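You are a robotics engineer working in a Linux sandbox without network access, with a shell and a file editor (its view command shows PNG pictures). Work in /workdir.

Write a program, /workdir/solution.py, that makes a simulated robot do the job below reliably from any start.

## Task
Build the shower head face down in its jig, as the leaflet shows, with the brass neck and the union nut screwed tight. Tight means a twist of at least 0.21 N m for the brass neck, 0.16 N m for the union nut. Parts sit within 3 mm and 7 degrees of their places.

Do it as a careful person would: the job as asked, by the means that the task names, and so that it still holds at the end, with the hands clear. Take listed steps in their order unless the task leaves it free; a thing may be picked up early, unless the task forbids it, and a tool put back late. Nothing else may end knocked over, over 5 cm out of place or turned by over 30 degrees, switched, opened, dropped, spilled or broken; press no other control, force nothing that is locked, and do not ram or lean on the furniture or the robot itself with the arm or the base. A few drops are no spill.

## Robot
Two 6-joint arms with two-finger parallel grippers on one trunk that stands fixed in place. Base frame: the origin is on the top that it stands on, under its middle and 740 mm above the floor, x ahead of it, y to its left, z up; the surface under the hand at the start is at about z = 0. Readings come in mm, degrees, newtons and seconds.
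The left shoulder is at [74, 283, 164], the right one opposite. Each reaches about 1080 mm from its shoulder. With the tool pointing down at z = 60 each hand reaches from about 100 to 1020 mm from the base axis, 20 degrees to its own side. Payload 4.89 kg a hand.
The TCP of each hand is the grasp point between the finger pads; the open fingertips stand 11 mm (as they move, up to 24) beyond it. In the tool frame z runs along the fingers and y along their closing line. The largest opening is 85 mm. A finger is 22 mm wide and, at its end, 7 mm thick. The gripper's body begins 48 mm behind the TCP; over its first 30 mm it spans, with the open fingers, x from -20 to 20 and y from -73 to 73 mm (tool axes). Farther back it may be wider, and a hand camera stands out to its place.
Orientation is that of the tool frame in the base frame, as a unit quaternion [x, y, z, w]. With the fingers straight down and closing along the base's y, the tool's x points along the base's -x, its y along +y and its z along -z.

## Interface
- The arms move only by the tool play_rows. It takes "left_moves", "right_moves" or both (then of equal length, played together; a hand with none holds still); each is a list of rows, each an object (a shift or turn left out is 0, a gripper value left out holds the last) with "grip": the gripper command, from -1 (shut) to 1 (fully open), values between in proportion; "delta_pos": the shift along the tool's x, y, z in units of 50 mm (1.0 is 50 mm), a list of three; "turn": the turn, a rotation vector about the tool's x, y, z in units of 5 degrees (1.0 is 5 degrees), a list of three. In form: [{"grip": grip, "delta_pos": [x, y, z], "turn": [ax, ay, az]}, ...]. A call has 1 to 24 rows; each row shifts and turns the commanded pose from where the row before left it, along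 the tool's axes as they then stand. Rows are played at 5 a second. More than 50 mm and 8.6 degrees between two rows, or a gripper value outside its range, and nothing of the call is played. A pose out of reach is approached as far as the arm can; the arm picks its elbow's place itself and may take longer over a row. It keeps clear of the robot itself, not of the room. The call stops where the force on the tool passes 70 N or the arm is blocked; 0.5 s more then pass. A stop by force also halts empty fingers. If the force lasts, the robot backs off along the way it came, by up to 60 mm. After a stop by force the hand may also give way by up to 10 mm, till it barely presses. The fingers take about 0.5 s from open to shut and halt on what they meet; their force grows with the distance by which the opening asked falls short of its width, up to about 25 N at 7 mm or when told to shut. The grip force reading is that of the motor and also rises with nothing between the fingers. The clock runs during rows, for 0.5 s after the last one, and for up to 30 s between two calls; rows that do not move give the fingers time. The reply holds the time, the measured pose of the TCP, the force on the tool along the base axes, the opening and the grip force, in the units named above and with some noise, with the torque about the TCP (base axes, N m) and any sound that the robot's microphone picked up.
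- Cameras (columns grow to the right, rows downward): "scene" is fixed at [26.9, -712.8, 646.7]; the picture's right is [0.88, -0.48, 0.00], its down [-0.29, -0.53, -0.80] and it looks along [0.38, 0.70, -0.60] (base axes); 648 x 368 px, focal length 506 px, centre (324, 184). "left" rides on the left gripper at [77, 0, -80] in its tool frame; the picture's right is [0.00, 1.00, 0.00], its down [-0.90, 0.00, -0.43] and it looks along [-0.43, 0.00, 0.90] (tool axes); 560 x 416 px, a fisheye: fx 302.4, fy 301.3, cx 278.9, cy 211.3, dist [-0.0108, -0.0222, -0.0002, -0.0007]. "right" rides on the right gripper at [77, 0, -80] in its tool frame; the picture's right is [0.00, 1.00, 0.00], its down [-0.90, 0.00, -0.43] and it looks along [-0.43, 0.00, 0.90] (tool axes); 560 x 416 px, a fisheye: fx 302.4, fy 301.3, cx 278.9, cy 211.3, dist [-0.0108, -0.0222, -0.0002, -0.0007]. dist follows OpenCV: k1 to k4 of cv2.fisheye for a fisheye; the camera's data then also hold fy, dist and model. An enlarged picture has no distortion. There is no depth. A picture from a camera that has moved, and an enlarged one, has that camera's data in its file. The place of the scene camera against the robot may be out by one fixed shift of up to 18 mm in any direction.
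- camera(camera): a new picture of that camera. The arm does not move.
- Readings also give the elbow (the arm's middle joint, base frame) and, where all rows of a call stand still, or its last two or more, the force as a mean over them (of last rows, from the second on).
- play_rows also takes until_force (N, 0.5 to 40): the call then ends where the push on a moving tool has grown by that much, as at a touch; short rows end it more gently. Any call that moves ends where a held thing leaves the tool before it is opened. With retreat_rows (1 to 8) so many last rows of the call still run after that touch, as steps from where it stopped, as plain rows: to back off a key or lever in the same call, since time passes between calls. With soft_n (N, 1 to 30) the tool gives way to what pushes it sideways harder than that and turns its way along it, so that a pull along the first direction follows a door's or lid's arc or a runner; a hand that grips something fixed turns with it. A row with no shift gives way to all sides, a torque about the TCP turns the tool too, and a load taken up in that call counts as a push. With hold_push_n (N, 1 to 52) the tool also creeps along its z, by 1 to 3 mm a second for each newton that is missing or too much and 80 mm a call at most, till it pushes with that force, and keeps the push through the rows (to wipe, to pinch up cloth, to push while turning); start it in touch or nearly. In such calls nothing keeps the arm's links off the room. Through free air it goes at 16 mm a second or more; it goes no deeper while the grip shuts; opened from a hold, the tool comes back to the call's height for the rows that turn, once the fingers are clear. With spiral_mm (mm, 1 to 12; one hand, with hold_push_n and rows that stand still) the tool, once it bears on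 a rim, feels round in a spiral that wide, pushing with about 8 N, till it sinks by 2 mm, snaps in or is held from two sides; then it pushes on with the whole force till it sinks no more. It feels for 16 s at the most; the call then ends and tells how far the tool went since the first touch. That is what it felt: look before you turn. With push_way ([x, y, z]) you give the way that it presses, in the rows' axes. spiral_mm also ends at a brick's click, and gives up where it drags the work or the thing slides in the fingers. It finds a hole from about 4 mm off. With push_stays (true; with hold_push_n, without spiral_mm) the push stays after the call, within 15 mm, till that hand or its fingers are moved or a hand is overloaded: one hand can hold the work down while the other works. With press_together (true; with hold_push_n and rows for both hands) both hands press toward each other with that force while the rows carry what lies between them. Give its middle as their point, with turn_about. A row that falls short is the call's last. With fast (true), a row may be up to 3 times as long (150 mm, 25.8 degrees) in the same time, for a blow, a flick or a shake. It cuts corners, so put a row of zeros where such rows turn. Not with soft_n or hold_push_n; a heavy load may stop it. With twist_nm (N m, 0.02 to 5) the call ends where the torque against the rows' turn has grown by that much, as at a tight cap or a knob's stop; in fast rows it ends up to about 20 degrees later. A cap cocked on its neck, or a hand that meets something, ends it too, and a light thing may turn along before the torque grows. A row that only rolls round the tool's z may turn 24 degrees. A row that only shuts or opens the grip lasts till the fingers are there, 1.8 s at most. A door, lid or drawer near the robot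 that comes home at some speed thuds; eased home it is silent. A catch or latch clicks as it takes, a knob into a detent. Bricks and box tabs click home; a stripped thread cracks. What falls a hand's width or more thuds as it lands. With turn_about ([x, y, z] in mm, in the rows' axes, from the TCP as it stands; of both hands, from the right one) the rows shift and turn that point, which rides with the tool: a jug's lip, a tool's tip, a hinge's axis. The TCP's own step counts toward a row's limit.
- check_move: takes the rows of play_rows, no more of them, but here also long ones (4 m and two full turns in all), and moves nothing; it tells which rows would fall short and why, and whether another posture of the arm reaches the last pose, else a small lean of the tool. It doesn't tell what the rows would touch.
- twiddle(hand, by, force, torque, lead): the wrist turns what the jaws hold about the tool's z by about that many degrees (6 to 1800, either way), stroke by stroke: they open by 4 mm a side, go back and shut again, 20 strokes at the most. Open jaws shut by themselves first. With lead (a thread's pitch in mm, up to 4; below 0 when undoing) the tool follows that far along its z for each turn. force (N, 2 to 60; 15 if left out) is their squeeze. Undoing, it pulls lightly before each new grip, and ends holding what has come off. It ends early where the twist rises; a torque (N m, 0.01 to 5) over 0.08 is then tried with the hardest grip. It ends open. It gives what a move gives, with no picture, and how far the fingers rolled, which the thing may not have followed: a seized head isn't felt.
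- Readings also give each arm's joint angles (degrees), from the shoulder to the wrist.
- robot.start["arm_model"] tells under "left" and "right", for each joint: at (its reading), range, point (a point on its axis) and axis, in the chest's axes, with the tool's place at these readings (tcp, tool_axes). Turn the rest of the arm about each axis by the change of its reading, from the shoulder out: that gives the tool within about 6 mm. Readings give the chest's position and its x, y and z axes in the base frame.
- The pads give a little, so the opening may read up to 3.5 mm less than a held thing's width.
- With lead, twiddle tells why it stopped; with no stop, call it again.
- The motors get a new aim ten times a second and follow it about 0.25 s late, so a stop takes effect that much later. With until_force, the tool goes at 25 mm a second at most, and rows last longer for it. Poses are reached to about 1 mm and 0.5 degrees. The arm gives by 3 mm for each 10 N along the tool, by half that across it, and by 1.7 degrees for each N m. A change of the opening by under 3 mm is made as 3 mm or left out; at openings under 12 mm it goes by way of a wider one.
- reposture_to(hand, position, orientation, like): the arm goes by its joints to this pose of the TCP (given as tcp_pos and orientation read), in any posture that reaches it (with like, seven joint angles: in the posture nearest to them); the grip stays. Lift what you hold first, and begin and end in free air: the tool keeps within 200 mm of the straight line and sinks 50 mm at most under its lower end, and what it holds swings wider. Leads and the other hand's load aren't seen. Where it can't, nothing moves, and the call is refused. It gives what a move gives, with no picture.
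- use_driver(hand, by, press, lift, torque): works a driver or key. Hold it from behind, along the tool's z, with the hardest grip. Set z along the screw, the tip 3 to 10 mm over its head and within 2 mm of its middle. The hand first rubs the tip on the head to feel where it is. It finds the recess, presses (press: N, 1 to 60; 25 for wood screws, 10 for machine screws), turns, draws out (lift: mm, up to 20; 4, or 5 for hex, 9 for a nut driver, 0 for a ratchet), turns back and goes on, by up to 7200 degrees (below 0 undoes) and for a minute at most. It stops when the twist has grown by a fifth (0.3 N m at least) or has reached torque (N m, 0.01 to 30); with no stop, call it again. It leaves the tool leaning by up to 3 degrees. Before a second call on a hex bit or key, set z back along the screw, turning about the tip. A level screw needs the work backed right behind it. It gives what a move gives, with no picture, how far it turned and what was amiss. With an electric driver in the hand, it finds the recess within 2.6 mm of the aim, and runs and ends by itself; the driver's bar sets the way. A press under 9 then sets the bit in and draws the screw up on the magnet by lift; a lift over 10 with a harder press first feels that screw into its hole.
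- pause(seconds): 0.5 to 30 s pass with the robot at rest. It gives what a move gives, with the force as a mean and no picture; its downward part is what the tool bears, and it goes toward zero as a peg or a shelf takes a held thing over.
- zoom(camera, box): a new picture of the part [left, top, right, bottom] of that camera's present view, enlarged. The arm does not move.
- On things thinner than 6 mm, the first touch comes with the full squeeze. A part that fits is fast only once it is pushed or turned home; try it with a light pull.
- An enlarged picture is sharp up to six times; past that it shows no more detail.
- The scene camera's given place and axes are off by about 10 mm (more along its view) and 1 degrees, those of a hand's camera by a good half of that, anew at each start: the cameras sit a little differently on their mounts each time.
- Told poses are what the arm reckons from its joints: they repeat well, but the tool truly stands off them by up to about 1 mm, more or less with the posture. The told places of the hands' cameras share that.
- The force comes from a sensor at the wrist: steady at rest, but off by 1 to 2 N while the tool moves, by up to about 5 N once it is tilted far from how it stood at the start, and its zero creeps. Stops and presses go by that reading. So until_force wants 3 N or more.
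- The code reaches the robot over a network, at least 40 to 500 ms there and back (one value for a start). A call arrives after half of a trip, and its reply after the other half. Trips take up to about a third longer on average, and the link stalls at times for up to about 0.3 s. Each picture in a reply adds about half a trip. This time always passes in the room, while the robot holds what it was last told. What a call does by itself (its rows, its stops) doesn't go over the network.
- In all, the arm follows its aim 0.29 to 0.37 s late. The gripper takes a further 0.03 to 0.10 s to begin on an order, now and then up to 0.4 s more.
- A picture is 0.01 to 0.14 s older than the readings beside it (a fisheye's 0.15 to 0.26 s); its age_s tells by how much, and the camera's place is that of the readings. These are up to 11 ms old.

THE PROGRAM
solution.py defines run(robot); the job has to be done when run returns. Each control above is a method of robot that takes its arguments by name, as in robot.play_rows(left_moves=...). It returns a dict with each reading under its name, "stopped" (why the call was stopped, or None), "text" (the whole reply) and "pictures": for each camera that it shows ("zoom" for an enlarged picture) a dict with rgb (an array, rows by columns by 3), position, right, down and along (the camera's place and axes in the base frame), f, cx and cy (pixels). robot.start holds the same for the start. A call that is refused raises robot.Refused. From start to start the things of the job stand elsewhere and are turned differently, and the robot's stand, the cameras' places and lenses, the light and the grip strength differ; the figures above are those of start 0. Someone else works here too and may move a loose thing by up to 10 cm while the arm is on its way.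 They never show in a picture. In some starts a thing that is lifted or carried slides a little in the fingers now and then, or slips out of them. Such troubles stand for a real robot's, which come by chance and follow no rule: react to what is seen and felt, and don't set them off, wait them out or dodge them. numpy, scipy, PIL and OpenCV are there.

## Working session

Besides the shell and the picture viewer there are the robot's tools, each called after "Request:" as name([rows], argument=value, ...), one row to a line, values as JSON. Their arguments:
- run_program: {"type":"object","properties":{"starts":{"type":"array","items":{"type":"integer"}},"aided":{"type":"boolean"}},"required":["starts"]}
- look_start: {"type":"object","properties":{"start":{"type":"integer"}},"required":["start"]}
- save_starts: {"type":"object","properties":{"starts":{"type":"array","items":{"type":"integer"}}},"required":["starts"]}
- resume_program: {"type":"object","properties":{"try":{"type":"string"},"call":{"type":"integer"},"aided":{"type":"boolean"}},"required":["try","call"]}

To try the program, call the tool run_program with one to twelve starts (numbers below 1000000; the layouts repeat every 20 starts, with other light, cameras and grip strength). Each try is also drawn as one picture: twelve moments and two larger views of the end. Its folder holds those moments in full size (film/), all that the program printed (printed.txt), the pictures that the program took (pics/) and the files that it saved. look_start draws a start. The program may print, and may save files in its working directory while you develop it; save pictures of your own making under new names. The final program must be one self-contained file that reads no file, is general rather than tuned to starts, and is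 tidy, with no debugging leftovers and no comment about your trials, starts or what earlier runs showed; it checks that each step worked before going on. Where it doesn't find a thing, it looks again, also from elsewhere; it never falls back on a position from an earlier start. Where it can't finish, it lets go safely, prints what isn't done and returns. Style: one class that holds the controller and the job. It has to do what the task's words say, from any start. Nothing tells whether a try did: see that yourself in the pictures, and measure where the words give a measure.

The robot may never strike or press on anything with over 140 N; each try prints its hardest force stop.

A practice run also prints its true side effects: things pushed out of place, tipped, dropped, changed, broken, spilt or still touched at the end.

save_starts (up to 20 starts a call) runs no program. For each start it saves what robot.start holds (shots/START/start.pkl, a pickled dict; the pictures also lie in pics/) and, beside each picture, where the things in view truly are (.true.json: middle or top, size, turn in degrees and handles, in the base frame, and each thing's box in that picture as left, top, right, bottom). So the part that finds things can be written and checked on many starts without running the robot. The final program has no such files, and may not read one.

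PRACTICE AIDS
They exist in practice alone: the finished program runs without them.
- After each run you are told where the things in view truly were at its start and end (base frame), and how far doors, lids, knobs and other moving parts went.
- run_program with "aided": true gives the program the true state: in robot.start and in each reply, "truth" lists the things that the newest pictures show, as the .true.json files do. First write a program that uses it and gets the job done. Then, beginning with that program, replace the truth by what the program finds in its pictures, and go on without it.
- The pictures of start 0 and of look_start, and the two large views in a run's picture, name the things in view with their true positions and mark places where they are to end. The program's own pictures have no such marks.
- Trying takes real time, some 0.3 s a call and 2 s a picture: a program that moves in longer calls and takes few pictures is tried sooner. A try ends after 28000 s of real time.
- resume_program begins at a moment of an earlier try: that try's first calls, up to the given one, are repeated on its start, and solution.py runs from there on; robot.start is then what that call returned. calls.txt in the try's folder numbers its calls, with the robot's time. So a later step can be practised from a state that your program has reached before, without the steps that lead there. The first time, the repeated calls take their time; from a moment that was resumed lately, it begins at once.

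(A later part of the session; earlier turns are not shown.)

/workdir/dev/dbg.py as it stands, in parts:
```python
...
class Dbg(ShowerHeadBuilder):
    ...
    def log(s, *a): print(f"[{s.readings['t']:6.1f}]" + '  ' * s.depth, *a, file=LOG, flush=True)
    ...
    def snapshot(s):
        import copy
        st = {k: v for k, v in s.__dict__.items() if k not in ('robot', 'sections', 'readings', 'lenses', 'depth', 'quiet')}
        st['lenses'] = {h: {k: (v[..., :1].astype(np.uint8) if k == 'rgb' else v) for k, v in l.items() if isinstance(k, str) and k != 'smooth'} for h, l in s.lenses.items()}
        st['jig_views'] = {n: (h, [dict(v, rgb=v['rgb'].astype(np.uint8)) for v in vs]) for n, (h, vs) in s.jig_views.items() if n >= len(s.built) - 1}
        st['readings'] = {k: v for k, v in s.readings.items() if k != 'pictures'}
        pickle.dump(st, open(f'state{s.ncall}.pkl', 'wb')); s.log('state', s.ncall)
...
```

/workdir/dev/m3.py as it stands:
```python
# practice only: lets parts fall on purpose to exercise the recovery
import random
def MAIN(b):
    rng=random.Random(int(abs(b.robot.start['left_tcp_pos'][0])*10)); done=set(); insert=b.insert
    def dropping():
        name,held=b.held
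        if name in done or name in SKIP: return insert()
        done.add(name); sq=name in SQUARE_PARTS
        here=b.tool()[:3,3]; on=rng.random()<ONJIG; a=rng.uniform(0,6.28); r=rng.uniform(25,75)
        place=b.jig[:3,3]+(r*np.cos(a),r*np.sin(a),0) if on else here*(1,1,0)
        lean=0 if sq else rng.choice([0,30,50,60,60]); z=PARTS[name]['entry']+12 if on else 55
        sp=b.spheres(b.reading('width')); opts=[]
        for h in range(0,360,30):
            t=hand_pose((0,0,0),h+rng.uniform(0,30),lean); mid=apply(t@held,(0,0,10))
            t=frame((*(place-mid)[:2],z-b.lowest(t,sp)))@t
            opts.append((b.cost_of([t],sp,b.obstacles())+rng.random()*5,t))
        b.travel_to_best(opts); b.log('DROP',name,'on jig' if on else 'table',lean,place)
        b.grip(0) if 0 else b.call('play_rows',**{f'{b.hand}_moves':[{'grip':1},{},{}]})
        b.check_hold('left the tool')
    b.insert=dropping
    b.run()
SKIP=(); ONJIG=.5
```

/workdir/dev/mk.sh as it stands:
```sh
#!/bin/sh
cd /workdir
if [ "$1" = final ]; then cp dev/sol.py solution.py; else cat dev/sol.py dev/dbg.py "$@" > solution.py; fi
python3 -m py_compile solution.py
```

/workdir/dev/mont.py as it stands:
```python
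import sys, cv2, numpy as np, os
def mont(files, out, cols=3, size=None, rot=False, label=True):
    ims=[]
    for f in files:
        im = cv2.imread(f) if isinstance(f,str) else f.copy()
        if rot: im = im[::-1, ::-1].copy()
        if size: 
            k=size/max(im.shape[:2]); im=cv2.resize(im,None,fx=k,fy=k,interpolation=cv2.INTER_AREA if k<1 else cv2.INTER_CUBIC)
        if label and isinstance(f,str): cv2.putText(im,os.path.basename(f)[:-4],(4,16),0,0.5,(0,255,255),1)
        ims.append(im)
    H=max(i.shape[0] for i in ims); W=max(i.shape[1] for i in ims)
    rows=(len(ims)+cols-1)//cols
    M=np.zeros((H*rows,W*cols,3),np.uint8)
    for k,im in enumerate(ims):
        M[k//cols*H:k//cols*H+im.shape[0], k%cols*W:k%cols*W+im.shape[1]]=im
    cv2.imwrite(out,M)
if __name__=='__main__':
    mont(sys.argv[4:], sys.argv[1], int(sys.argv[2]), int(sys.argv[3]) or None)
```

Request:
run_program(starts=[1,7,12,17], aided=true)

```text
start 1: the program crashed; ended at 128 s after 75 calls; force stops 0; side effects: none; picture: runs/023_start1/film.png
truly, at the start (base frame, mm): spray plate middle [159.0, 78.0, 19.0], turned 152.0 degrees; nozzle mat middle [305.0, -172.0, 7.0], turned 114.0 degrees; chrome cover middle [467.0, 376.0, 11.0], turned 7.0 degrees; flow limiter middle [237.0, -19.0, 9.0], turned -48.0 degrees; swivel ball middle [415.0, 130.0, 17.0], turned -176.0 degrees; inlet strainer middle [442.0, -164.0, 10.0], turned 55.0 degrees; brass neck middle [300.0, -291.0, 12.0], turned 89.0 degrees; union nut middle [426.0, -85.0, 13.0], turned -130.0 degrees; shower head leaflet middle [599.0, -62.0, 133.0], turned -95.0 degrees
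truly, at the end (base frame, mm): spray plate middle [159.0, 78.0, 19.0], turned 152.0 degrees; nozzle mat middle [305.0, -172.0, 7.0], turned 114.0 degrees; chrome cover middle [467.0, 376.0, 11.0], turned 7.0 degrees; flow limiter middle [237.0, -19.0, 9.0], turned -48.0 degrees; swivel ball middle [415.0, 130.0, 17.0], turned -176.0 degrees; inlet strainer middle [442.0, -164.0, 10.0], turned 55.0 degrees; brass neck middle [300.0, -291.0, 12.0], turned 89.0 degrees; union nut middle [426.0, -85.0, 13.0], turned -130.0 degrees
Traceback (most recent call last):
  File "solution.py", line 1279, in run
    try: MAIN(b)
         ~~~~^^^
  File "solution.py", line 1304, in MAIN
    b.run()
    ~~~~~^^
  File "solution.py", line 1185, in run
    self.build()
    ~~~~~~~~~~^^
  File "solution.py", line 1175, in build
    self.advance(name)
    ~~~~~~~~~~~~^^^^^^
  File "solution.py", line 1253, in advance
    s.snapshot(); return super().advance(name)
    ~~~~~~~~~~^^
  File "solution.py", line 1251, in snapshot
    pickle.dump(st, open(f'state{s.ncall}.pkl', 'wb')); s.log('state', s.ncall)
    ~~~~~~~~~~~^^^^^^^^^^^^^^^^^^^^^^^^^^^^^^^^^^^^^^^
AttributeError: Can't get local object 'MAIN.<locals>.dropping'

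start 7: the program crashed; ended at 119 s after 68 calls; force stops 0; side effects: none; picture: runs/023_start7/film.png
truly, at the start (base frame, mm): spray plate middle [454.0, 138.0, 19.0], turned -137.0 degrees; nozzle mat middle [199.0, -160.0, 7.0], turned -79.0 degrees; chrome cover middle [236.0, 144.0, 11.0], turned -16.0 degrees; flow limiter middle [455.0, -49.0, 9.0], turned 145.0 degrees; swivel ball middle [169.0, -70.0, 17.0], turned 32.0 degrees; inlet strainer middle [511.0, -29.0, 10.0], turned 106.0 degrees; brass neck middle [326.0, -261.0, 12.0], turned -128.0 degrees; union nut middle [514.0, -263.0, 13.0], turned 24.0 degrees; shower head leaflet middle [662.0, -80.0, 133.0], turned -89.0 degrees
truly, at the end (base frame, mm): spray plate middle [454.0, 138.0, 19.0], turned -137.0 degrees; nozzle mat middle [199.0, -160.0, 7.0], turned -79.0 degrees; chrome cover middle [236.0, 144.0, 11.0], turned -16.0 degrees; flow limiter middle [455.0, -49.0, 9.0], turned 145.0 degrees; swivel ball middle [169.0, -70.0, 17.0], turned 32.0 degrees; inlet strainer middle [511.0, -29.0, 10.0], turned 106.0 degrees; brass neck middle [326.0, -261.0, 12.0], turned -128.0 degrees; union nut middle [514.0, -263.0, 13.0], turned 24.0 degrees; shower head leaflet middle [662.0, -80.0, 133.0], turned -89.0 degrees
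Traceback (most recent call last):
  File "solution.py", line 1279, in run
    try: MAIN(b)
         ~~~~^^^
  File "solution.py", line 1304, in MAIN
    b.run()
    ~~~~~^^
  File "solution.py", line 1185, in run
    self.build()
    ~~~~~~~~~~^^
  File "solution.py", line 1175, in build
    self.advance(name)
    ~~~~~~~~~~~~^^^^^^
  File "solution.py", line 1253, in advance
    s.snapshot(); return super().advance(name)
    ~~~~~~~~~~^^
  File "solution.py", line 1251, in snapshot
    pickle.dump(st, open(f'state{s.ncall}.pkl', 'wb')); s.log('state', s.ncall)
    ~~~~~~~~~~~^^^^^^^^^^^^^^^^^^^^^^^^^^^^^^^^^^^^^^^
AttributeError: Can't get local object 'MAIN.<locals>.dropping'

start 12: the program crashed; ended at 112 s after 76 calls; force stops 0; side effects: none; picture: runs/023_start12/film.png
truly, at the start (base frame, mm): spray plate middle [140.0, -50.0, 19.0], turned -37.0 degrees; nozzle mat middle [164.0, -294.0, 7.0], turned -68.0 degrees; chrome cover middle [360.0, 218.0, 11.0], turned -66.0 degrees; flow limiter middle [402.0, 61.0, 9.0], turned 72.0 degrees; swivel ball middle [454.0, 59.0, 17.0], turned 74.0 degrees; inlet strainer middle [317.0, -331.0, 10.0], turned 165.0 degrees; brass neck middle [256.0, -240.0, 12.0], turned -95.0 degrees; union nut middle [519.0, -108.0, 13.0], turned -55.0 degrees; shower head leaflet middle [668.0, -182.0, 133.0], turned -92.0 degrees
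truly, at the end (base frame, mm): spray plate middle [140.0, -50.0, 19.0], turned -37.0 degrees; nozzle mat middle [164.0, -294.0, 7.0], turned -68.0 degrees; chrome cover middle [360.0, 218.0, 11.0], turned -66.0 degrees; flow limiter middle [402.0, 61.0, 9.0], turned 72.0 degrees; swivel ball middle [454.0, 59.0, 17.0], turned 74.0 degrees; inlet strainer middle [317.0, -331.0, 10.0], turned 165.0 degrees; brass neck middle [256.0, -240.0, 12.0], turned -95.0 degrees; union nut middle [519.0, -108.0, 13.0], turned -55.0 degrees; shower head leaflet middle [668.0, -182.0, 133.0], turned -92.0 degrees
Traceback (most recent call last):
  File "solution.py", line 1279, in run
    try: MAIN(b)
         ~~~~^^^
  File "solution.py", line 1304, in MAIN
    b.run()
    ~~~~~^^
  File "solution.py", line 1185, in run
    self.build()
    ~~~~~~~~~~^^
  File "solution.py", line 1175, in build
    self.advance(name)
    ~~~~~~~~~~~~^^^^^^
  File "solution.py", line 1253, in advance
    s.snapshot(); return super().advance(name)
    ~~~~~~~~~~^^
  File "solution.py", line 1251, in snapshot
    pickle.dump(st, open(f'state{s.ncall}.pkl', 'wb')); s.log('state', s.ncall)
    ~~~~~~~~~~~^^^^^^^^^^^^^^^^^^^^^^^^^^^^^^^^^^^^^^^
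AttributeError: Can't get local object 'MAIN.<locals>.dropping'

start 17: the program crashed; ended at 102 s after 68 calls; force stops 0; side effects: none; picture: runs/023_start17/film.png
truly, at the start (base frame, mm): spray plate middle [359.0, 155.0, 19.0], turned -38.0 degrees; nozzle mat middle [448.0, -250.0, 7.0], turned 65.0 degrees; chrome cover middle [347.0, 357.0, 11.0], turned 11.0 degrees; flow limiter middle [496.0, 77.0, 9.0], turned 114.0 degrees; swivel ball middle [218.0, -53.0, 17.0], turned 123.0 degrees; inlet strainer middle [322.0, -215.0, 10.0], turned 117.0 degrees; brass neck middle [478.0, -92.0, 12.0], turned -20.0 degrees; union nut middle [403.0, -375.0, 13.0], turned -4.0 degrees; shower head leaflet middle [640.0, -103.0, 133.0], turned -95.0 degrees
truly, at the end (base frame, mm): spray plate middle [359.0, 155.0, 19.0], turned -38.0 degrees; nozzle mat middle [448.0, -250.0, 7.0], turned 65.0 degrees; chrome cover middle [347.0, 357.0, 11.0], turned 11.0 degrees; flow limiter middle [496.0, 77.0, 9.0], turned 114.0 degrees; swivel ball middle [218.0, -53.0, 17.0], turned 123.0 degrees; inlet strainer middle [322.0, -215.0, 10.0], turned 117.0 degrees; brass neck middle [478.0, -92.0, 12.0], turned -20.0 degrees; union nut middle [403.0, -375.0, 13.0], turned -4.0 degrees; shower head leaflet middle [640.0, -103.0, 133.0], turned -95.0 degrees
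Traceback (most recent call last):
  File "solution.py", line 1279, in run
    try: MAIN(b)
         ~~~~^^^
  File "solution.py", line 1304, in MAIN
    b.run()
    ~~~~~^^
  File "solution.py", line 1185, in run
    self.build()
    ~~~~~~~~~~^^
  File "solution.py", line 1175, in build
    self.advance(name)
    ~~~~~~~~~~~~^^^^^^
  File "solution.py", line 1253, in advance
    s.snapshot(); return super().advance(name)
    ~~~~~~~~~~^^
  File "solution.py", line 1251, in snapshot
    pickle.dump(st, open(f'state{s.ncall}.pkl', 'wb')); s.log('state', s.ncall)
    ~~~~~~~~~~~^^^^^^^^^^^^^^^^^^^^^^^^^^^^^^^^^^^^^^^
AttributeError: Can't get local object 'MAIN.<locals>.dropping'
```

```bash
cd /workdir; sed -i "s/if k not in ('robot', 'sections', 'readings', 'lenses', 'depth', 'quiet')}/if k not in ('robot', 'sections', 'readings', 'lenses', 'depth', 'quiet') and not callable(v)}/" dev/dbg.py; dev/mk.sh dev/m3.py; for s in 1 7 12 17; do tail -32 runs/023_start$s/log.txt | grep -- "-> .*q0" | cut -c1-250; grep -c "id#" runs/023_start$s/log.txt; done
```

```text
[ 126.1]   -> mat(305,-172 t0 q0.91) cover(464,378 t0 q0.87) neck(301,-290 t0 q0.67) nut(426,-84 t0 q0.84) ball(414,131 t0 q0.71) strainer(442,-163 t0 q0.79) limiter(237,-19 t0 q0.82) plate(159,76 t0 q0.79)
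11
[ 110.4]   -> mat(199,-159 t0 q0.91) plate(454,138 t0 q0.81) cover(236,145 t0 q0.91) neck(325,-260 t0 q0.72) nut(514,-263 t0 q0.85) ball(168,-69 t0 q0.70) limiter(454,-48 t0 q0.80) strainer(511,-29 t0 q0.78)
8
[ 110.8]   -> mat(162,-295 t0 q0.88) cover(360,218 t0 q0.88) plate(139,-50 t0 q0.77) neck(255,-240 t0 q0.63) ball(453,58 t0 q0.69) strainer(316,-331 t0 q0.80) limiter(401,61 t0 q0.78) nut(518,-109 t0 q0.88)
13
[  96.1]   -> mat(444,-251 t0 q0.91) cover(350,358 t0 q0.82) plate(360,154 t0 q0.82) neck(475,-93 t0 q0.71) nut(397,-377 t0 q0.89) ball(216,-52 t0 q0.72) strainer(318,-215 t0 q0.79) limiter(496,75 t0 q0.75)
8
```

Request:
run_program(starts=[1,7,12,17], aided=true)

```text
start 1: the program ran to its end; ended at 3208 s after 1428 calls; force stops 0; side effects: none; picture: runs/024_start1/film.png
truly, at the start (base frame, mm): spray plate middle [159.0, 78.0, 19.0], turned 152.0 degrees; nozzle mat middle [305.0, -172.0, 7.0], turned 114.0 degrees; chrome cover middle [467.0, 376.0, 11.0], turned 7.0 degrees; flow limiter middle [237.0, -19.0, 9.0], turned -48.0 degrees; swivel ball middle [415.0, 130.0, 17.0], turned -176.0 degrees; inlet strainer middle [442.0, -164.0, 10.0], turned 55.0 degrees; brass neck middle [300.0, -291.0, 12.0], turned 89.0 degrees; union nut middle [426.0, -85.0, 13.0], turned -130.0 degrees; shower head leaflet middle [599.0, -62.0, 133.0], turned -95.0 degrees
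truly, at the end (base frame, mm): spray plate middle [330.0, 0.0, 31.0], turned 89.0 degrees; chrome cover middle [330.0, 0.0, 31.0], turned -1.0 degrees; swivel ball middle [329.0, 0.0, 81.0], turned 3.0 degrees; inlet strainer middle [329.0, -1.0, 101.0], turned -153.0 degrees; brass neck middle [330.0, 0.0, 53.0], turned -146.0 degrees; union nut middle [330.0, 0.0, 70.0], turned -120.0 degrees
The spray plate: it isn't where it was seen.
The spray plate: it slipped out of the fingers.
The nozzle mat: it slipped out of the fingers.
The chrome cover: it slipped out of the fingers.
The brass neck: it slipped out of the fingers.
The flow limiter: it slipped out of the fingers.
The flow limiter: it slipped out of the fingers.
The swivel ball: it slipped out of the fingers.
The swivel ball: it slipped out of the fingers.
The union nut: it slipped out of the fingers.
The inlet strainer: it slipped out of the fingers.
The inlet strainer: it slipped out of the fingers.
The shower head is built.

start 7: the program ran to its end; ended at 1244 s after 371 calls; force stops 0; side effects: none; picture: runs/024_start7/film.png
truly, at the start (base frame, mm): spray plate middle [454.0, 138.0, 19.0], turned -137.0 degrees; nozzle mat middle [199.0, -160.0, 7.0], turned -79.0 degrees; chrome cover middle [236.0, 144.0, 11.0], turned -16.0 degrees; flow limiter middle [455.0, -49.0, 9.0], turned 145.0 degrees; swivel ball middle [169.0, -70.0, 17.0], turned 32.0 degrees; inlet strainer middle [511.0, -29.0, 10.0], turned 106.0 degrees; brass neck middle [326.0, -261.0, 12.0], turned -128.0 degrees; union nut middle [514.0, -263.0, 13.0], turned 24.0 degrees; shower head leaflet middle [662.0, -80.0, 133.0], turned -89.0 degrees
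truly, at the end (base frame, mm): spray plate middle [355.0, -24.0, 38.0], turned -108.0 degrees; nozzle mat middle [199.0, -160.0, 7.0], turned -79.0 degrees; chrome cover middle [236.0, 144.0, 11.0], turned -16.0 degrees; flow limiter middle [455.0, -49.0, 9.0], turned 145.0 degrees; swivel ball middle [169.0, -70.0, 17.0], turned 32.0 degrees; inlet strainer middle [511.0, -29.0, 10.0], turned 106.0 degrees; brass neck middle [326.0, -261.0, 12.0], turned -128.0 degrees; union nut middle [514.0, -263.0, 13.0], turned 24.0 degrees
The spray plate: it slipped out of the fingers.
Stopped, as the spray plate wasn't found. Not in place: spray plate, nozzle mat, chrome cover, brass neck, flow limiter, swivel ball, union nut, inlet strainer.

start 12: the program ran to its end; ended at 1944 s after 576 calls; force stops 0; side effects: none; picture: runs/024_start12/film.png
truly, at the start (base frame, mm): spray plate middle [140.0, -50.0, 19.0], turned -37.0 degrees; nozzle mat middle [164.0, -294.0, 7.0], turned -68.0 degrees; chrome cover middle [360.0, 218.0, 11.0], turned -66.0 degrees; flow limiter middle [402.0, 61.0, 9.0], turned 72.0 degrees; swivel ball middle [454.0, 59.0, 17.0], turned 74.0 degrees; inlet strainer middle [317.0, -331.0, 10.0], turned 165.0 degrees; brass neck middle [256.0, -240.0, 12.0], turned -95.0 degrees; union nut middle [519.0, -108.0, 13.0], turned -55.0 degrees; shower head leaflet middle [668.0, -182.0, 133.0], turned -92.0 degrees
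truly, at the end (base frame, mm): spray plate middle [333.0, -126.0, 37.0], turned -149.0 degrees; nozzle mat middle [164.0, -294.0, 7.0], turned -68.0 degrees; chrome cover middle [360.0, 218.0, 11.0], turned -66.0 degrees; flow limiter middle [402.0, 61.0, 9.0], turned 72.0 degrees; swivel ball middle [476.0, -9.0, 17.0], turned 74.0 degrees; inlet strainer middle [317.0, -331.0, 10.0], turned 165.0 degrees; brass neck middle [256.0, -240.0, 12.0], turned -95.0 degrees; union nut middle [519.0, -108.0, 13.0], turned -55.0 degrees; shower head leaflet middle [668.0, -182.0, 133.0], turned -92.0 degrees
The spray plate: it slipped out of the fingers.
The spray plate: the fingers met something on their way down.
The spray plate: the fingers met something on their way down.
The spray plate: the fingers met something on their way down.
The spray plate: the fingers met something on their way down.
The spray plate: the fingers met something on their way down.
Stopped, as the spray plate wasn't found. Not in place: spray plate, nozzle mat, chrome cover, brass neck, flow limiter, swivel ball, union nut, inlet strainer.

start 17: the program ran to its end; ended at 1215 s after 380 calls; force stops 0; side effects: none; picture: runs/024_start17/film.png
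truly, at the start (base frame, mm): spray plate middle [359.0, 155.0, 19.0], turned -38.0 degrees; nozzle mat middle [448.0, -250.0, 7.0], turned 65.0 degrees; chrome cover middle [347.0, 357.0, 11.0], turned 11.0 degrees; flow limiter middle [496.0, 77.0, 9.0], turned 114.0 degrees; swivel ball middle [218.0, -53.0, 17.0], turned 123.0 degrees; inlet strainer middle [322.0, -215.0, 10.0], turned 117.0 degrees; brass neck middle [478.0, -92.0, 12.0], turned -20.0 degrees; union nut middle [403.0, -375.0, 13.0], turned -4.0 degrees; shower head leaflet middle [640.0, -103.0, 133.0], turned -95.0 degrees
truly, at the end (base frame, mm): spray plate middle [346.0, -26.0, 37.0], turned -55.0 degrees; nozzle mat middle [448.0, -250.0, 7.0], turned 65.0 degrees; chrome cover middle [347.0, 357.0, 11.0], turned 11.0 degrees; flow limiter middle [496.0, 77.0, 9.0], turned 114.0 degrees; swivel ball middle [218.0, -53.0, 17.0], turned 123.0 degrees; inlet strainer middle [322.0, -215.0, 10.0], turned 117.0 degrees; brass neck middle [478.0, -92.0, 12.0], turned -20.0 degrees; union nut middle [403.0, -375.0, 13.0], turned -4.0 degrees
The spray plate: it slipped out of the fingers.
Stopped, as the spray plate wasn't found. Not in place: spray plate, nozzle mat, chrome cover, brass neck, flow limiter, swivel ball, union nut, inlet strainer.
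```

```bash
cd /workdir; cat > dev/lg.sh <<'E'
#!/bin/sh
# lg.sh RUN FROM TO : compact log
awk -v a="${2:-0}" -v b="${3:-99999}" '{t=substr($0,2,6)+0; if (t>=a && t<=b) print}' /workdir/runs/$1/log.txt | grep -v "jig q0.[6-9]\|until_force.: 4} tcp.*w [0-9.]* *$\|\] *state \|choose_grasp\|changes_at_jig \|\] *recover\|\] *examine\|hold_push_n.: 8\|\] *inspect" | sed "s/play_rows //; s/stopped in row [0-9]* ([a-z]* hand): the force on the tool changed.*/TOUCH/; s/'//g; s/  */ /g; s/\[ /[/g; s/ M \[[^]]*\]//; s/\.0\([],]\)/\1/g; s/-> .*q0.[0-9]*)$/->/" | cut -c1-${4:-170}
E
dev/lg.sh 024_start7 120 420 150 | head -24; echo; dev/lg.sh 024_start12 130 420 150 | head -34;  echo; dev/lg.sh 024_start17 110 320 150 | head -16
```

```text
[130.7] -> lean0 head-47 w40.0
[130.7] fit#44 plate q0.84 [455. 139.1 -0.3] h42.6 t0.1 d [0.4 0.5 -0.3] TRUE [454, 138, 19] z[0, 39] y-137.0 t0
[138.5] fit#45 plate q0.83 [455. 138.9 19.8] h42.6 t0.1 d [-0.1 -0.3 0.1] TRUE [454, 138, 39] z[20, 59] y-137.0 t0
[138.5] -> w17.9 held [-0.5 0.6 -36.3 0. -0. 89.9] lean0 head-47
[144.3] DROP plate on jig 0 [354.9 -21.5 0. ]
[149.5] search left plate
[158.8] -> [398.9 -25.9 25. ] [402.9 -25.9 8. ]
[181.4] any#46 plate q0.34 mid[373.6 -27.8 35. ] t7 at[398.9 -25.9 25. ] sup[0, 17] 99s TRUE [355, -24, 38] t1
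[181.4] any#47 mat q0.34 mid[377.1 -19.9 25.6] t2 at[398.9 -25.9 25. ] sup[0, 17] 85s TRUE [199, -160, 7] t0
[181.4] any#48 cover q0.27 mid[376.2 -29.1 40.7] t29 at[398.9 -25.9 25. ] sup[0, 17] 43s TRUE [236, 144, 11] t0
[272.9] any#49 plate q0.10 mid[-96.6 361.7 39.2] t29 at[-74. 344. 8.] sup[0] 54s TRUE [355, -24, 38] t1
[272.9] any#50 mat q0.08 mid[-97.6 333. 26.8] t31 at[-74. 344. 8.] sup[0] 44s TRUE [199, -160, 7] t0
[272.9] any#51 cover q0.11 mid[-93.4 363.7 38.6] t40 at[-74. 344. 8.] sup[0] 23s TRUE [236, 144, 11] t0
[312.8] any#52 plate q0.12 mid[-98.5 155.9 43.9] t31 at[-76. 168. 8.] sup[0] 55s TRUE [355, -24, 38] t1
[312.8] any#53 mat q0.11 mid[-91.4 154.8 31.7] t40 at[-76. 168. 8.] sup[0] 44s TRUE [199, -160, 7] t0
[312.8] any#54 cover q0.16 mid[-100.1 172. 37. ] t31 at[-76. 168. 8.] sup[0] 21s TRUE [236, 144, 11] t0
[365.9] CHECK right hand would fall short: row 13 (row 13: the arm would meet the robots body; short by 4.0 mm and 5.0 degrees; no clear posture reach
[365.9] CHECK right hand would fall short: row 14 (row 14: the arm would meet the robots body; short by 7.0 mm and 1.0 degrees; no clear posture reach
[365.9] CHECK right hand would fall short: row 9, 10, 11, 12, 13, 14 (row 9: the arm would meet the robots body; short by 3.0 mm and 5.0 degrees; no c
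[365.9] CHECK right hand would fall short: row 17, 18 (row 17: the arm would meet the robots body; short by 6.0 mm and 6.0 degrees; no clear posture r
[365.9] CHECK right hand would fall short: row 9, 10, 11, 12, 13, 14, 15, 16, 17, 18 (row 9: the arm would meet the robots body; short by 6.0 mm and 6
[365.9] CHECK right hand would fall short: row 6, 7, 8, 9, 10, 11, 12, 13, 14, 15, 16, 17, 18, 19, 20, 21, 22 (row 6: the arm would meet the robots bo
[365.9] any#55 plate q0.12 mid[-95.7 -55.8 38.5] t31 at[-76. -78. 8.] sup[0] 28s TRUE [355, -24, 38] t1
[365.9] any#56 mat q0.13 mid[-97.4 -94.6 45.9] t38 at[-76. -78. 8.] sup[0] 24s TRUE [199, -160, 7] t0

[132.1] -> lean-0 head143 w40.0
[132.1] fit#65 plate q0.81 [139.8 -50.4 -0.4] h52.3 t0.0 d [0.4 -0.1 -0.4] TRUE [140, -50, 19] z[0, 39] y-37.0 t0
[139.1] fit#66 plate q0.80 [139.2 -50.7 20.2] h52.2 t0.1 d [-0.4 -0.1 0.1] TRUE [140, -50, 40] z[20, 59] y-37.0 t0
[139.1] -> w18.1 held [0.6 0.5 -35.6 -0.3 0.1 -89.8] lean-0 head142
[145.7] DROP plate on jig 0 [332.7 -127.6 0. ]
[150.5] search right plate
[169.7] -> [325.6 -170.5 25. ] [367.6 -142.6 25. ]
[188.4] any#67 cover q0.32 mid[346.8 -149.2 40.4] t40 at[325.6 -170.5 25. ] sup[0, 17, 23] 64s TRUE [360, 218, 11] t0
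[188.4] any#68 plate q0.45 mid[342.8 -144.4 36.1] t0 at[325.6 -170.5 25. ] sup[0, 17, 23] 147s TRUE [333, -127, 37] t0
[188.4] any#69 mat q0.40 mid[342.7 -144.6 24.3] t1 at[325.6 -170.5 25. ] sup[0, 17, 23] 129s TRUE [164, -294, 7] t0
[188.4] ->
[188.4] take right plate
[225.2] -> lean-0 head31 w40.7
[225.2] fit#70 plate q0.47 [342.6 -144.3 17.7] h31.2 t0.0 d [-0.2 0.1 0.8] TRUE [333, -127, 37] z[18, 57] y-149.0 t0
[228.6] {until_force: 4} tcp[342.8 -144.4 78.6] F [0.1, 0.6, 0.6] w 40.7 TOUCH
[228.6] !! the fingers met something on their way down
[231.8] search right plate
[250.9] -> [325.6 -166.5 25. ] [365.6 -142.6 25. ]
[269.5] any#71 cover q0.29 mid[339.4 -142.9 64.1] t42 at[325.6 -166.5 25. ] sup[0, 17, 23] 56s TRUE [360, 218, 11] t0
[269.5] any#72 plate q0.45 mid[342.7 -144.3 36.8] t0 at[325.6 -166.5 25. ] sup[0, 17, 23] 160s TRUE [333, -127, 37] t0
[269.5] any#73 mat q0.40 mid[342.5 -144.6 25. ] t1 at[325.6 -166.5 25. ] sup[0, 17, 23] 129s TRUE [164, -294, 7] t0
[269.5] ->
[269.5] take right plate
[306.1] -> lean0 head31 w40.3
[306.1] fit#74 plate q0.47 [342.6 -144.3 17.9] h31.2 t0.1 d [-0.1 -0. 0.3] TRUE [333, -127, 37] z[18, 57] y-149.0 t0
[309.5] {until_force: 4} tcp[342.7 -144. 78.3] F [0.1, 0.1, 1.3] w 40.3 TOUCH
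[309.5] !! the fingers met something on their way down
[312.7] search right plate
[331.8] -> [323.6 -166.5 25. ] [367.6 -142.6 25. ]
[350.9] any#75 cover q0.31 mid[337.3 -145.3 56.3] t40 at[323.6 -166.5 25. ] sup[0, 17, 23] 65s TRUE [360, 218, 11] t0
[350.9] any#76 plate q0.45 mid[342.7 -144.2 37.1] t0 at[323.6 -166.5 25. ] sup[0, 17, 23] 161s TRUE [333, -127, 37] t0
[350.9] any#77 mat q0.39 mid[342.4 -144.5 25.4] t1 at[323.6 -166.5 25. ] sup[0, 17, 23] 135s TRUE [164, -294, 7] t0
[350.9] ->
[350.9] take right plate

[112.4] -> lean0 head-38 w40.4
[112.4] fit#44 plate q0.85 [358.9 154.9 -0.4] h51.8 t0.1 d [-0.8 0.3 -0.4] TRUE [359, 155, 19] z[0, 39] y-38.0 t0
[119.1] fit#45 plate q0.84 [358.3 154.6 19.4] h51.8 t0.0 d [-0.2 -0.6 0.1] TRUE [358, 155, 39] z[20, 58] y-38.0 t0
[119.1] -> w18.0 held [-0.1 -0.6 -36.2 -0. 0.2 90.2] lean-0 head-38
[123.7] DROP plate on jig 0 [347.3 -24.9 0. ]
[128.2] search left plate
[137.2] -> [397.9 -35.3 25. ] [399.8 -41.3 8. ]
[157.2] any#46 cover q0.27 mid[374.2 -33.4 49. ] t39 at[397.9 -35.3 25. ] sup[0, 17, 23] 61s TRUE [347, 357, 11] t0
[157.2] any#47 plate q0.22 mid[375.2 -10.3 45.1] t41 at[397.9 -35.3 25. ] sup[0, 17, 23] 146s TRUE [346, -26, 37] t0
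[157.2] any#48 mat q0.25 mid[375.2 -46.4 8.3] t6 at[397.9 -35.3 25. ] sup[0, 17, 23] 128s TRUE [448, -250, 7] t0
[239.3] any#49 cover q0.14 mid[-94.1 174. 38.9] t39 at[-76. 168. 8.] sup[0] 22s TRUE [347, 357, 11] t0
[239.3] any#50 plate q0.11 mid[-95.2 145.1 60.2] t39 at[-76. 168. 8.] sup[0] 52s TRUE [346, -26, 37] t0
[239.3] any#51 mat q0.10 mid[-98.3 166.9 26.8] t31 at[-76. 168. 8.] sup[0] 46s TRUE [448, -250, 7] t0
[282.3] any#52 cover q0.14 mid[-103.1 315.8 55.6] t39 at[-78. 328. 8.] sup[0] 21s TRUE [347, 357, 11] t0
[282.3] any#53 plate q0.11 mid[-100.1 308.3 59. ] t40 at[-78. 328. 8.] sup[0] 54s TRUE [346, -26, 37] t0
[282.3] any#54 mat q0.09 mid[-103.1 329.2 19.1] t19 at[-78. 328. 8.] sup[0] 45s TRUE [448, -250, 7] t0
```

```bash
cd /workdir; dev/lg.sh 024_start1 120 3300 150 | grep -v "fit#.*q0.[6-9]\|until_force\|take \|insert \|-> w\|->$\|search\|CHECK" | awk '/any#/{ if ($4 ~ /q0.[0-3]/) {printf "%s:%s ", $3, $4; next} } {print}' | cut -c1-190
```

```text
[125.9] id#54 [159.1 76.1 -0.5] h62.5 t0.1 plate:0.79 mat:0.57 cover:0.45
[138.3] -> lean0 head-28 w39.9
[138.3] fit#57 plate q0.17 [157.6 74.7 0.1] h62.4 t0.0 d [-1.5 -1.5 0.1] TRUE [159, 141, 19] z[0, 39] y152.0 t0
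[138.3] !! it isnt where it was seen
[156] any#58 plate q0.81 mid[159. 141.4 18.9] t0 at[158. 142. 8.] sup[0] 49s TRUE [159, 141, 19] t0
[156] any#59 cover q0.44 mid[159.1 141.2 16. ] t6 at[158. 142. 8.] sup[0] 20s TRUE [467, 376, 11] t0
[156] any#60 mat q0.50 mid[158.5 141.7 7.8] t0 at[158. 142. 8.] sup[0] 42s TRUE [305, -172, 7] t0
[192.3] -> lean0 head-28 w39.6
[205.1] DROP plate table 0 [159. 141.6 0. ]
[225.3] any#63 plate q0.79 mid[157.4 143.2 18.8] t0 at[154. 142. 8.] sup[0] 45s TRUE [158, 143, 19] t0
[225.3] any#64 cover q0.41 mid[157.3 144.7 18.9] t6 at[154. 142. 8.] sup[0] 21s TRUE [467, 376, 11] t0
[225.3] any#65 mat q0.44 mid[167.2 144.5 7.3] t2 at[154. 142. 8.] sup[0] 43s TRUE [305, -172, 7] t0
[264.3] -> lean-0 head-84 w39.9
[326.4] -> lean0 head24 w50.2
[341.3] DROP mat on jig 0 [290.8 54. 0. ]
[369.3] -> [289.5 54.4 25. ] [289.5 56.4 25. ]
cover:q0.31 [378.6] any#76 mat q0.87 mid[290.2 54.1 26.5] t1 at[289.5 54.4 25. ] sup[0, 17, 19, 50] 192s TRUE [291, 53, 27] t1
[416.5] -> lean0 head-28 w50.5
[424.2] set_down left
[443.5] any#79 mat q0.90 mid[291.9 200.1 6.4] t0 at[292.3 199.8 6.4] sup[0] 47s TRUE [292, 200, 7] t0
[443.5] check_top left
[492.3] -> lean0 head-31 w50.5
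[547] -> lean0 head7 w70.3
[559.3] DROP cover table 0 [466.5 376.5 0. ]
[576.9] any#92 cover q0.90 mid[466.2 375.6 10.2] t0 at[464. 374. 8.] sup[0] 22s TRUE [466, 376, 11] t0
[576.9] check_top left
[625] -> lean0 head36 w70.0
[686] -> lean0 head-0 w53.1
[701] DROP neck on jig 50 [287.2 -40.9 0. ]
[727.4] -> [274. -89.7 8. ] [270. -89.7 8. ]
[747.2] any#105 neck q0.54 mid[259.6 -105.2 14.4] t103 at[274. -89.7 8. ] sup[0, 17] 18s TRUE [259, -106, 16] t103
nut:q0.26 ball:q0.29 strainer:q0.33 limiter:q0.38 [747.2] check_top right
[799.6] -> lean-40 head-80 w45.9
[807.2] set_down right
[837.5] any#114 neck q0.57 mid[245. -159. 11.3] t1 at[244.9 -159.3 11.9] sup[0] 6s TRUE [244, -160, 12] t0
[851.4] -> lean0 head30 w54.1
[893.2] screw right neck
[955.6] twiddle {by: 720, force: 20, torque: 0.27, lead: 1.5} tcp[330.2 -0. 69.8] F [0.7, 0.4, 0.4] w 47.9 
[994.1] twiddle {by: 720, force: 20, torque: 0.27, lead: 1.5} tcp[329.5 0.5 67.7] F [0.7, 0, 0.6] w 47.5 the twist at the wrist rose to the torque ask
[994.1] measure_twist right
[1002.1] -> 0.430
[1021.6] -> lean-0 head0 w36.0
[1035.1] DROP limiter table 30 [237.8 -18.2 0. ]
[1049.7] -> 
strainer:q0.35 nut:q0.16 [1064.1] any#130 limiter q0.68 mid[181.4 -83.2 6.4] t91 at[182. -82. 8.] sup[0] 6s TRUE [181, -84, 7] t90
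ball:q0.19 [1064.1] check_top right
[1107.7] -> lean-20 head48 w58.4
[1115.7] set_down right
[1121.5] {} [150.1 -86.4 31. ] h-119.7 t12.3 F [0.2, 1.1, 1.3] w 0.0 stopped in row 21 (right hand): the held thing left the tool; the commanded pose 
[1121.5] !! it slipped out of the fingers
strainer:q0.33 nut:q0.18 [1142.5] any#138 limiter q0.63 mid[175.8 -2.8 6.7] t89 at[174. -4. 8.] sup[0] 6s TRUE [176, -3, 7] t90
ball:q0.21 [1142.5] check_top right
[1203.4] -> lean-30 head70 w28.7
[1210.8] set_down left
[1251.6] any#144 limiter q0.76 mid[124.5 33. 8.1] t1 at[124.6 32.4 9.5] sup[0] 6s TRUE [125, 32, 9] t0
[1264.2] -> lean0 head-135 w36.0
[1311.4] -> lean0 head-15 w41.6
[1319.4] fit#153 ball q0.54 [413.3 131.4 20.3] h-0.0 t1.5 d [-0.7 0.8 1.2] TRUE [414, 131, 37] z[20, 53] y-177.0 t0
[1319.4] set_down left
[1338.7] any#154 ball q0.69 mid[412.2 151.5 15.2] t1 at[412.1 151.7 16.7] sup[0] 7s TRUE [412, 151, 17] t0
[1352.5] -> lean-0 head-15 w41.9
[1360] fit#156 ball q0.56 [411.8 153. 20.4] h-0.1 t1.6 d [-1. 1.3 1.2] TRUE [413, 153, 37] z[20, 53] y169.0 t0
[1369.4] DROP ball table 60 [413. 152.3 0. ]
[1389] -> 
nut:q0.28 strainer:q0.30 [1403.3] any#159 ball q0.44 mid[414.6 232.7 10.6] t91 at[418. 232. 8.] sup[0] 6s TRUE [415, 232, 12] t95
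[1403.3] check_top left
[1444.9] -> lean60 head-85 w69.3
[1444.9] fit#163 ball q0.52 [413.4 249. 13.4] h-83.9 t93.1 d [0.4 -0.1 0.7] TRUE [415, 232, 12] z[-6, 29] y19.0 t95
[1452.7] set_down left
[1461.6] {} [411.8 200.3 29.8] h-0.3 t0.4 F [-1.4, -1.1, 1.8] w 0.0 stopped in row 9 (left hand): the held thing left the tool; the commanded pose is 
[1461.6] !! it slipped out of the fingers
nut:q0.25 strainer:q0.34 [1480.4] any#166 ball q0.47 mid[298.9 230.5 10.2] t96 at[308. 230. 8.] sup[0] 7s TRUE [299, 230, 12] t95
[1480.4] check_top left
[1519] -> lean60 head5 w68.6
[1519] fit#170 ball q0.53 [282.6 229.1 13.4] h5.6 t94.3 d [0.1 -0. -0.2] TRUE [299, 230, 12] z[-3, 27] y140.0 t95
[1526.8] set_down left
[1556.3] any#171 ball q0.65 mid[341. 223.4 15.7] t1 at[340.4 223.8 16.7] sup[0] 6s TRUE [341, 223, 17] t0
[1569.5] -> lean0 head-15 w41.9
[1577.7] fit#173 ball q0.54 [340.4 224.4 19.4] h-0.0 t1.2 d [-0.9 0.6 0.6] TRUE [341, 224, 36] z[20, 53] y36.0 t0
[1583.2] fit#174 ball q0.51 [329.4 1.1 85.3] h-29.7 t0.1 d [-0.3 0.6 0.5] TRUE [330, 0, 102] z[85, 119] y6.0 t1
[1630.6] -> lean-0 head-0 w60.4
[1647.1] DROP nut on jig 60 [337.2 41. 0. ]
[1678.9] -> [408. -83.2 8. ] [413.9 -69.2 8. ]
nut:q0.29 [1698.6] any#182 strainer q0.56 mid[392.9 -66.6 4.6] t140 at[408. -83.2 8. ] sup[0, 17] 23s TRUE [442, -164, 10] t0
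nut:q0.34 [1739] any#184 strainer q0.48 mid[399.1 -54.7 5.7] t105 at[413.9 -69.2 8. ] sup[0, 17, 20] 30s TRUE [442, -164, 10] t0
nut:q0.12 strainer:q0.06 nut:q0.19 [1838.8] any#188 strainer q0.66 mid[442.9 -163.5 9.5] t1 at[442. -162. 8.] sup[0] 6s TRUE [442, -164, 10] t0
nut:q0.29 strainer:q0.22 nut:q0.27 strainer:q0.15 nut:q0.34 strainer:q0.34 nut:q0.17 strainer:q0.19 nut:q0.13 strainer:q0.11 nut:q0.06 strainer:q0.06 nut:q0.09 strainer:q0.08 nut:q0.19 strai
strainer:q0.38 [2288.3] check_top left
[2318.5] -> lean-0 head6 w34.3
[2318.5] fit#220 nut q0.52 [501.7 153.2 18.5] h-83.8 t90.2 d [0.3 0. 0.1] TRUE [502, 140, 19] z[-4, 41] y-174.0 t90
[2325.8] set_down left
[2344] any#221 nut q0.40 mid[435.3 200. 18.4] t90 at[436.2 199.6 18.5] sup[0] 5s TRUE [436, 200, 19] t90
[2363.8] any#222 nut q0.44 mid[435.7 200.1 18.6] t90 at[440. 200. 8.] sup[0] 5s TRUE [436, 200, 19] t90
strainer:q0.30 [2384.1] -> lean60 head-90 w81.2
[2392.6] set_down left
[2418.7] any#225 nut q0.91 mid[436.6 199.5 11.9] t1 at[436.7 199.1 12.8] sup[0] 5s TRUE [437, 199, 13] t0
[2430.8] -> lean0 head-15 w60.4
[2468.2] screw left nut
[2531.6] twiddle {by: 720, force: 20, torque: 0.22, lead: 1.5} tcp[330.2 0.1 84.9] F [-0.4, 0.9, 0.3] w 56.8 
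[2568.7] twiddle {by: 720, force: 20, torque: 0.22, lead: 1.5} tcp[329.1 0.7 84.1] F [-0.5, 0.2, 0.4] w 56.8 the twist at the wrist rose to the torque
[2568.7] measure_twist left
[2576.7] -> 0.280
[2606.7] -> lean-0 head15 w35.3
[2614] fit#238 strainer q0.51 [443.2 -162.2 18.5] h45.0 t0.6 d [0.4 1.5 -1.6] TRUE [442, -163, 30] z[20, 40] y55.0 t0
[2618.9] DROP strainer table 30 [442.7 -162.7 0. ]
[2639.3] any#239 strainer q0.64 mid[360.3 -121.3 8.1] t110 at[364. -126. 8.] sup[0] 6s TRUE [360, -122, 9] t112
[2639.3] check_top right
[2665.6] -> lean40 head-59 w64.4
[2673.4] set_down right
[2698.7] any#244 strainer q0.58 mid[356.3 -160.2 8.7] t109 at[364.4 -160. 9.4] sup[0] 6s TRUE [356, -161, 9] t112
[2717.5] -> lean40 head106 w64.7
[2725.3] set_down right
[2746.9] any#246 strainer q0.58 mid[343.9 -157.7 8.8] t111 at[339.9 -160. 9.5] sup[0] 5s TRUE [343, -158, 9] t112
[2762] -> lean50 head30 w64.4
[2769.9] set_down right
[2789.3] any#248 strainer q0.49 mid[368. -158.2 8.1] t110 at[364.1 -160.2 9.6] sup[0] 6s TRUE [367, -159, 9] t112
[2804.8] -> lean40 head29 w64.4
[2812.5] set_down right
[2832.2] any#250 strainer q0.55 mid[391.6 -158.6 7.6] t110 at[387.8 -160.6 9.9] sup[0] 6s TRUE [391, -159, 9] t112
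[2847.3] -> lean40 head29 w64.0
[2854.9] set_down right
[2874.3] any#252 strainer q0.58 mid[391.7 -159.1 8.9] t111 at[388.5 -160.5 9.7] sup[0] 6s TRUE [391, -160, 9] t112
[2890.4] -> lean40 head30 w64.4
[2898.4] set_down right
[2917.6] any#254 strainer q0.58 mid[391.5 -158.1 9.4] t111 at[388.5 -160.3 9.7] sup[0] 5s TRUE [391, -159, 9] t112
[2932.4] -> lean40 head29 w64.4
[2940.2] set_down right
[2959.4] any#256 strainer q0.53 mid[390.8 -158. 8.9] t111 at[387.9 -160.1 9.5] sup[0] 5s TRUE [390, -159, 9] t112
[2974.4] -> lean40 head30 w64.4
[2982.3] set_down right
[3001.8] any#258 strainer q0.53 mid[392.9 -158.5 8.9] t111 at[389.4 -159.9 9.8] sup[0] 5s TRUE [392, -159, 9] t112
[3016.5] -> lean40 head30 w64.0
[3024.1] set_down right
[3043.9] any#260 strainer q0.55 mid[391.4 -158.6 8.8] t111 at[388.3 -160. 9.8] sup[0] 5s TRUE [391, -159, 9] t112
[3058.6] -> lean40 head29 w64.0
[3066.3] set_down right
[3069] {} [378.1 -164.9 62.1] h29.6 t95.6 F [1.2, 0.2, 0.8] w 0.0 stopped in row 6 (right hand): the held thing left the tool; the commanded pose is n
[3069] !! it slipped out of the fingers
[3086.8] any#262 strainer q0.76 mid[246.5 -145.5 10. ] t61 at[252. -148. 8.] sup[0] 6s TRUE [246, -146, 10] t61
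[3086.8] check_top right
[3111.4] -> lean-10 head35 w64.4
[3119.3] set_down right
[3141.4] any#267 strainer q0.64 mid[243.9 -158.5 9.4] t1 at[244. -159.6 10.4] sup[0] 6s TRUE [243, -159, 10] t0
[3154.7] -> lean0 head30 w35.6
[3162.6] fit#269 strainer q0.57 [243.2 -159. 19.3] h-45.1 t0.5 d [0.6 -0.3 -0.3] TRUE [242, -160, 30] z[20, 40] y-168.0 t0
[3167.6] fit#270 strainer q0.48 [329.7 1.1 108.9] h-29.7 t0.4 d [0. -0.5 -0.4] TRUE [329, 0, 120] z[110, 130] y-153.0 t1
[3207.8] end real 4560s cpu 1175s pics 305
```

```bash
cd /workdir; dev/lg.sh 024_start1 1690 2300 150 | grep "any#.* nut" | cut -c1-130; python3 dev/ft.py 4 420 024_start1 182 183 217 221
```

```text
[1698.6] any#181 nut q0.29 mid[405.6 -68.6 37.8] t106 at[408. -83.2 8. ] sup[0, 17] 16s TRUE [502, 140, 19] t90
[1739] any#183 nut q0.34 mid[411.2 -54.5 18.7] t75 at[413.9 -69.2 8. ] sup[0, 17, 20] 24s TRUE [502, 140, 19] t90
[1814] any#185 nut q0.12 mid[92.3 -1.6 17.1] t89 at[102. 0. 8.] sup[0] 5s TRUE [502, 140, 19] t90
[1838.8] any#187 nut q0.19 mid[431.6 -162.1 18.2] t30 at[442. -162. 8.] sup[0] 5s TRUE [502, 140, 19] t90
[1870.7] any#189 nut q0.29 mid[-48. 161.4 16.6] t89 at[-60. 156. 8.] sup[0] 5s TRUE [502, 140, 19] t90
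[1915.1] any#191 nut q0.27 mid[-47.6 -341.8 18.3] t90 at[-60. -348. 8.] sup[0] 5s TRUE [502, 140, 19] t90
[1950.1] any#193 nut q0.34 mid[500.1 140.3 17.4] t90 at[484. 140. 8.] sup[0] 5s TRUE [502, 140, 19] t90
[1978.6] any#195 nut q0.17 mid[130.1 378.5 20.2] t134 at[140. 374. 8.] sup[0] 4s TRUE [502, 140, 19] t90
[2009.6] any#197 nut q0.13 mid[96.1 6.9 18.1] t75 at[112. 6. 8.] sup[0] 5s TRUE [502, 140, 19] t90
[2033.2] any#199 nut q0.06 mid[179.8 286.2 17.2] t90 at[188. 278. 8.] sup[0] 5s TRUE [502, 140, 19] t90
[2064.2] any#201 nut q0.09 mid[75.1 284.1 9.8] t179 at[70. 276. 8.] sup[0] 4s TRUE [502, 140, 19] t90
[2096.5] any#203 nut q0.19 mid[-75.5 -367.5 18.2] t76 at[-66. -362. 8.] sup[0] 5s TRUE [502, 140, 19] t90
[2137.6] any#205 nut q0.06 mid[132.7 277.6 22.2] t77 at[148. 270. 8.] sup[0] 5s TRUE [502, 140, 19] t90
[2169.4] any#207 nut q0.34 mid[-72.5 -207.1 17.3] t90 at[-62. -220. 8.] sup[0] 5s TRUE [502, 140, 19] t90
[2210] any#209 nut q0.05 mid[146.3 282.1 17.8] t91 at[162. 270. 8.] sup[0] 5s TRUE [502, 140, 19] t90
[2232.9] any#211 nut q0.16 mid[126.2 357.2 23.2] t61 at[140. 346. 8.] sup[0] 5s TRUE [502, 140, 19] t90
[2268] any#213 nut q0.21 mid[499. 162.8 18.2] t32 at[500. 176. 8.] sup[0] 4s TRUE [502, 140, 19] t90
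[2288.3] any#215 nut q0.53 mid[502.7 140.8 18.5] t90 at[488. 126. 8.] sup[0] 5s TRUE [502, 140, 19] t90
```

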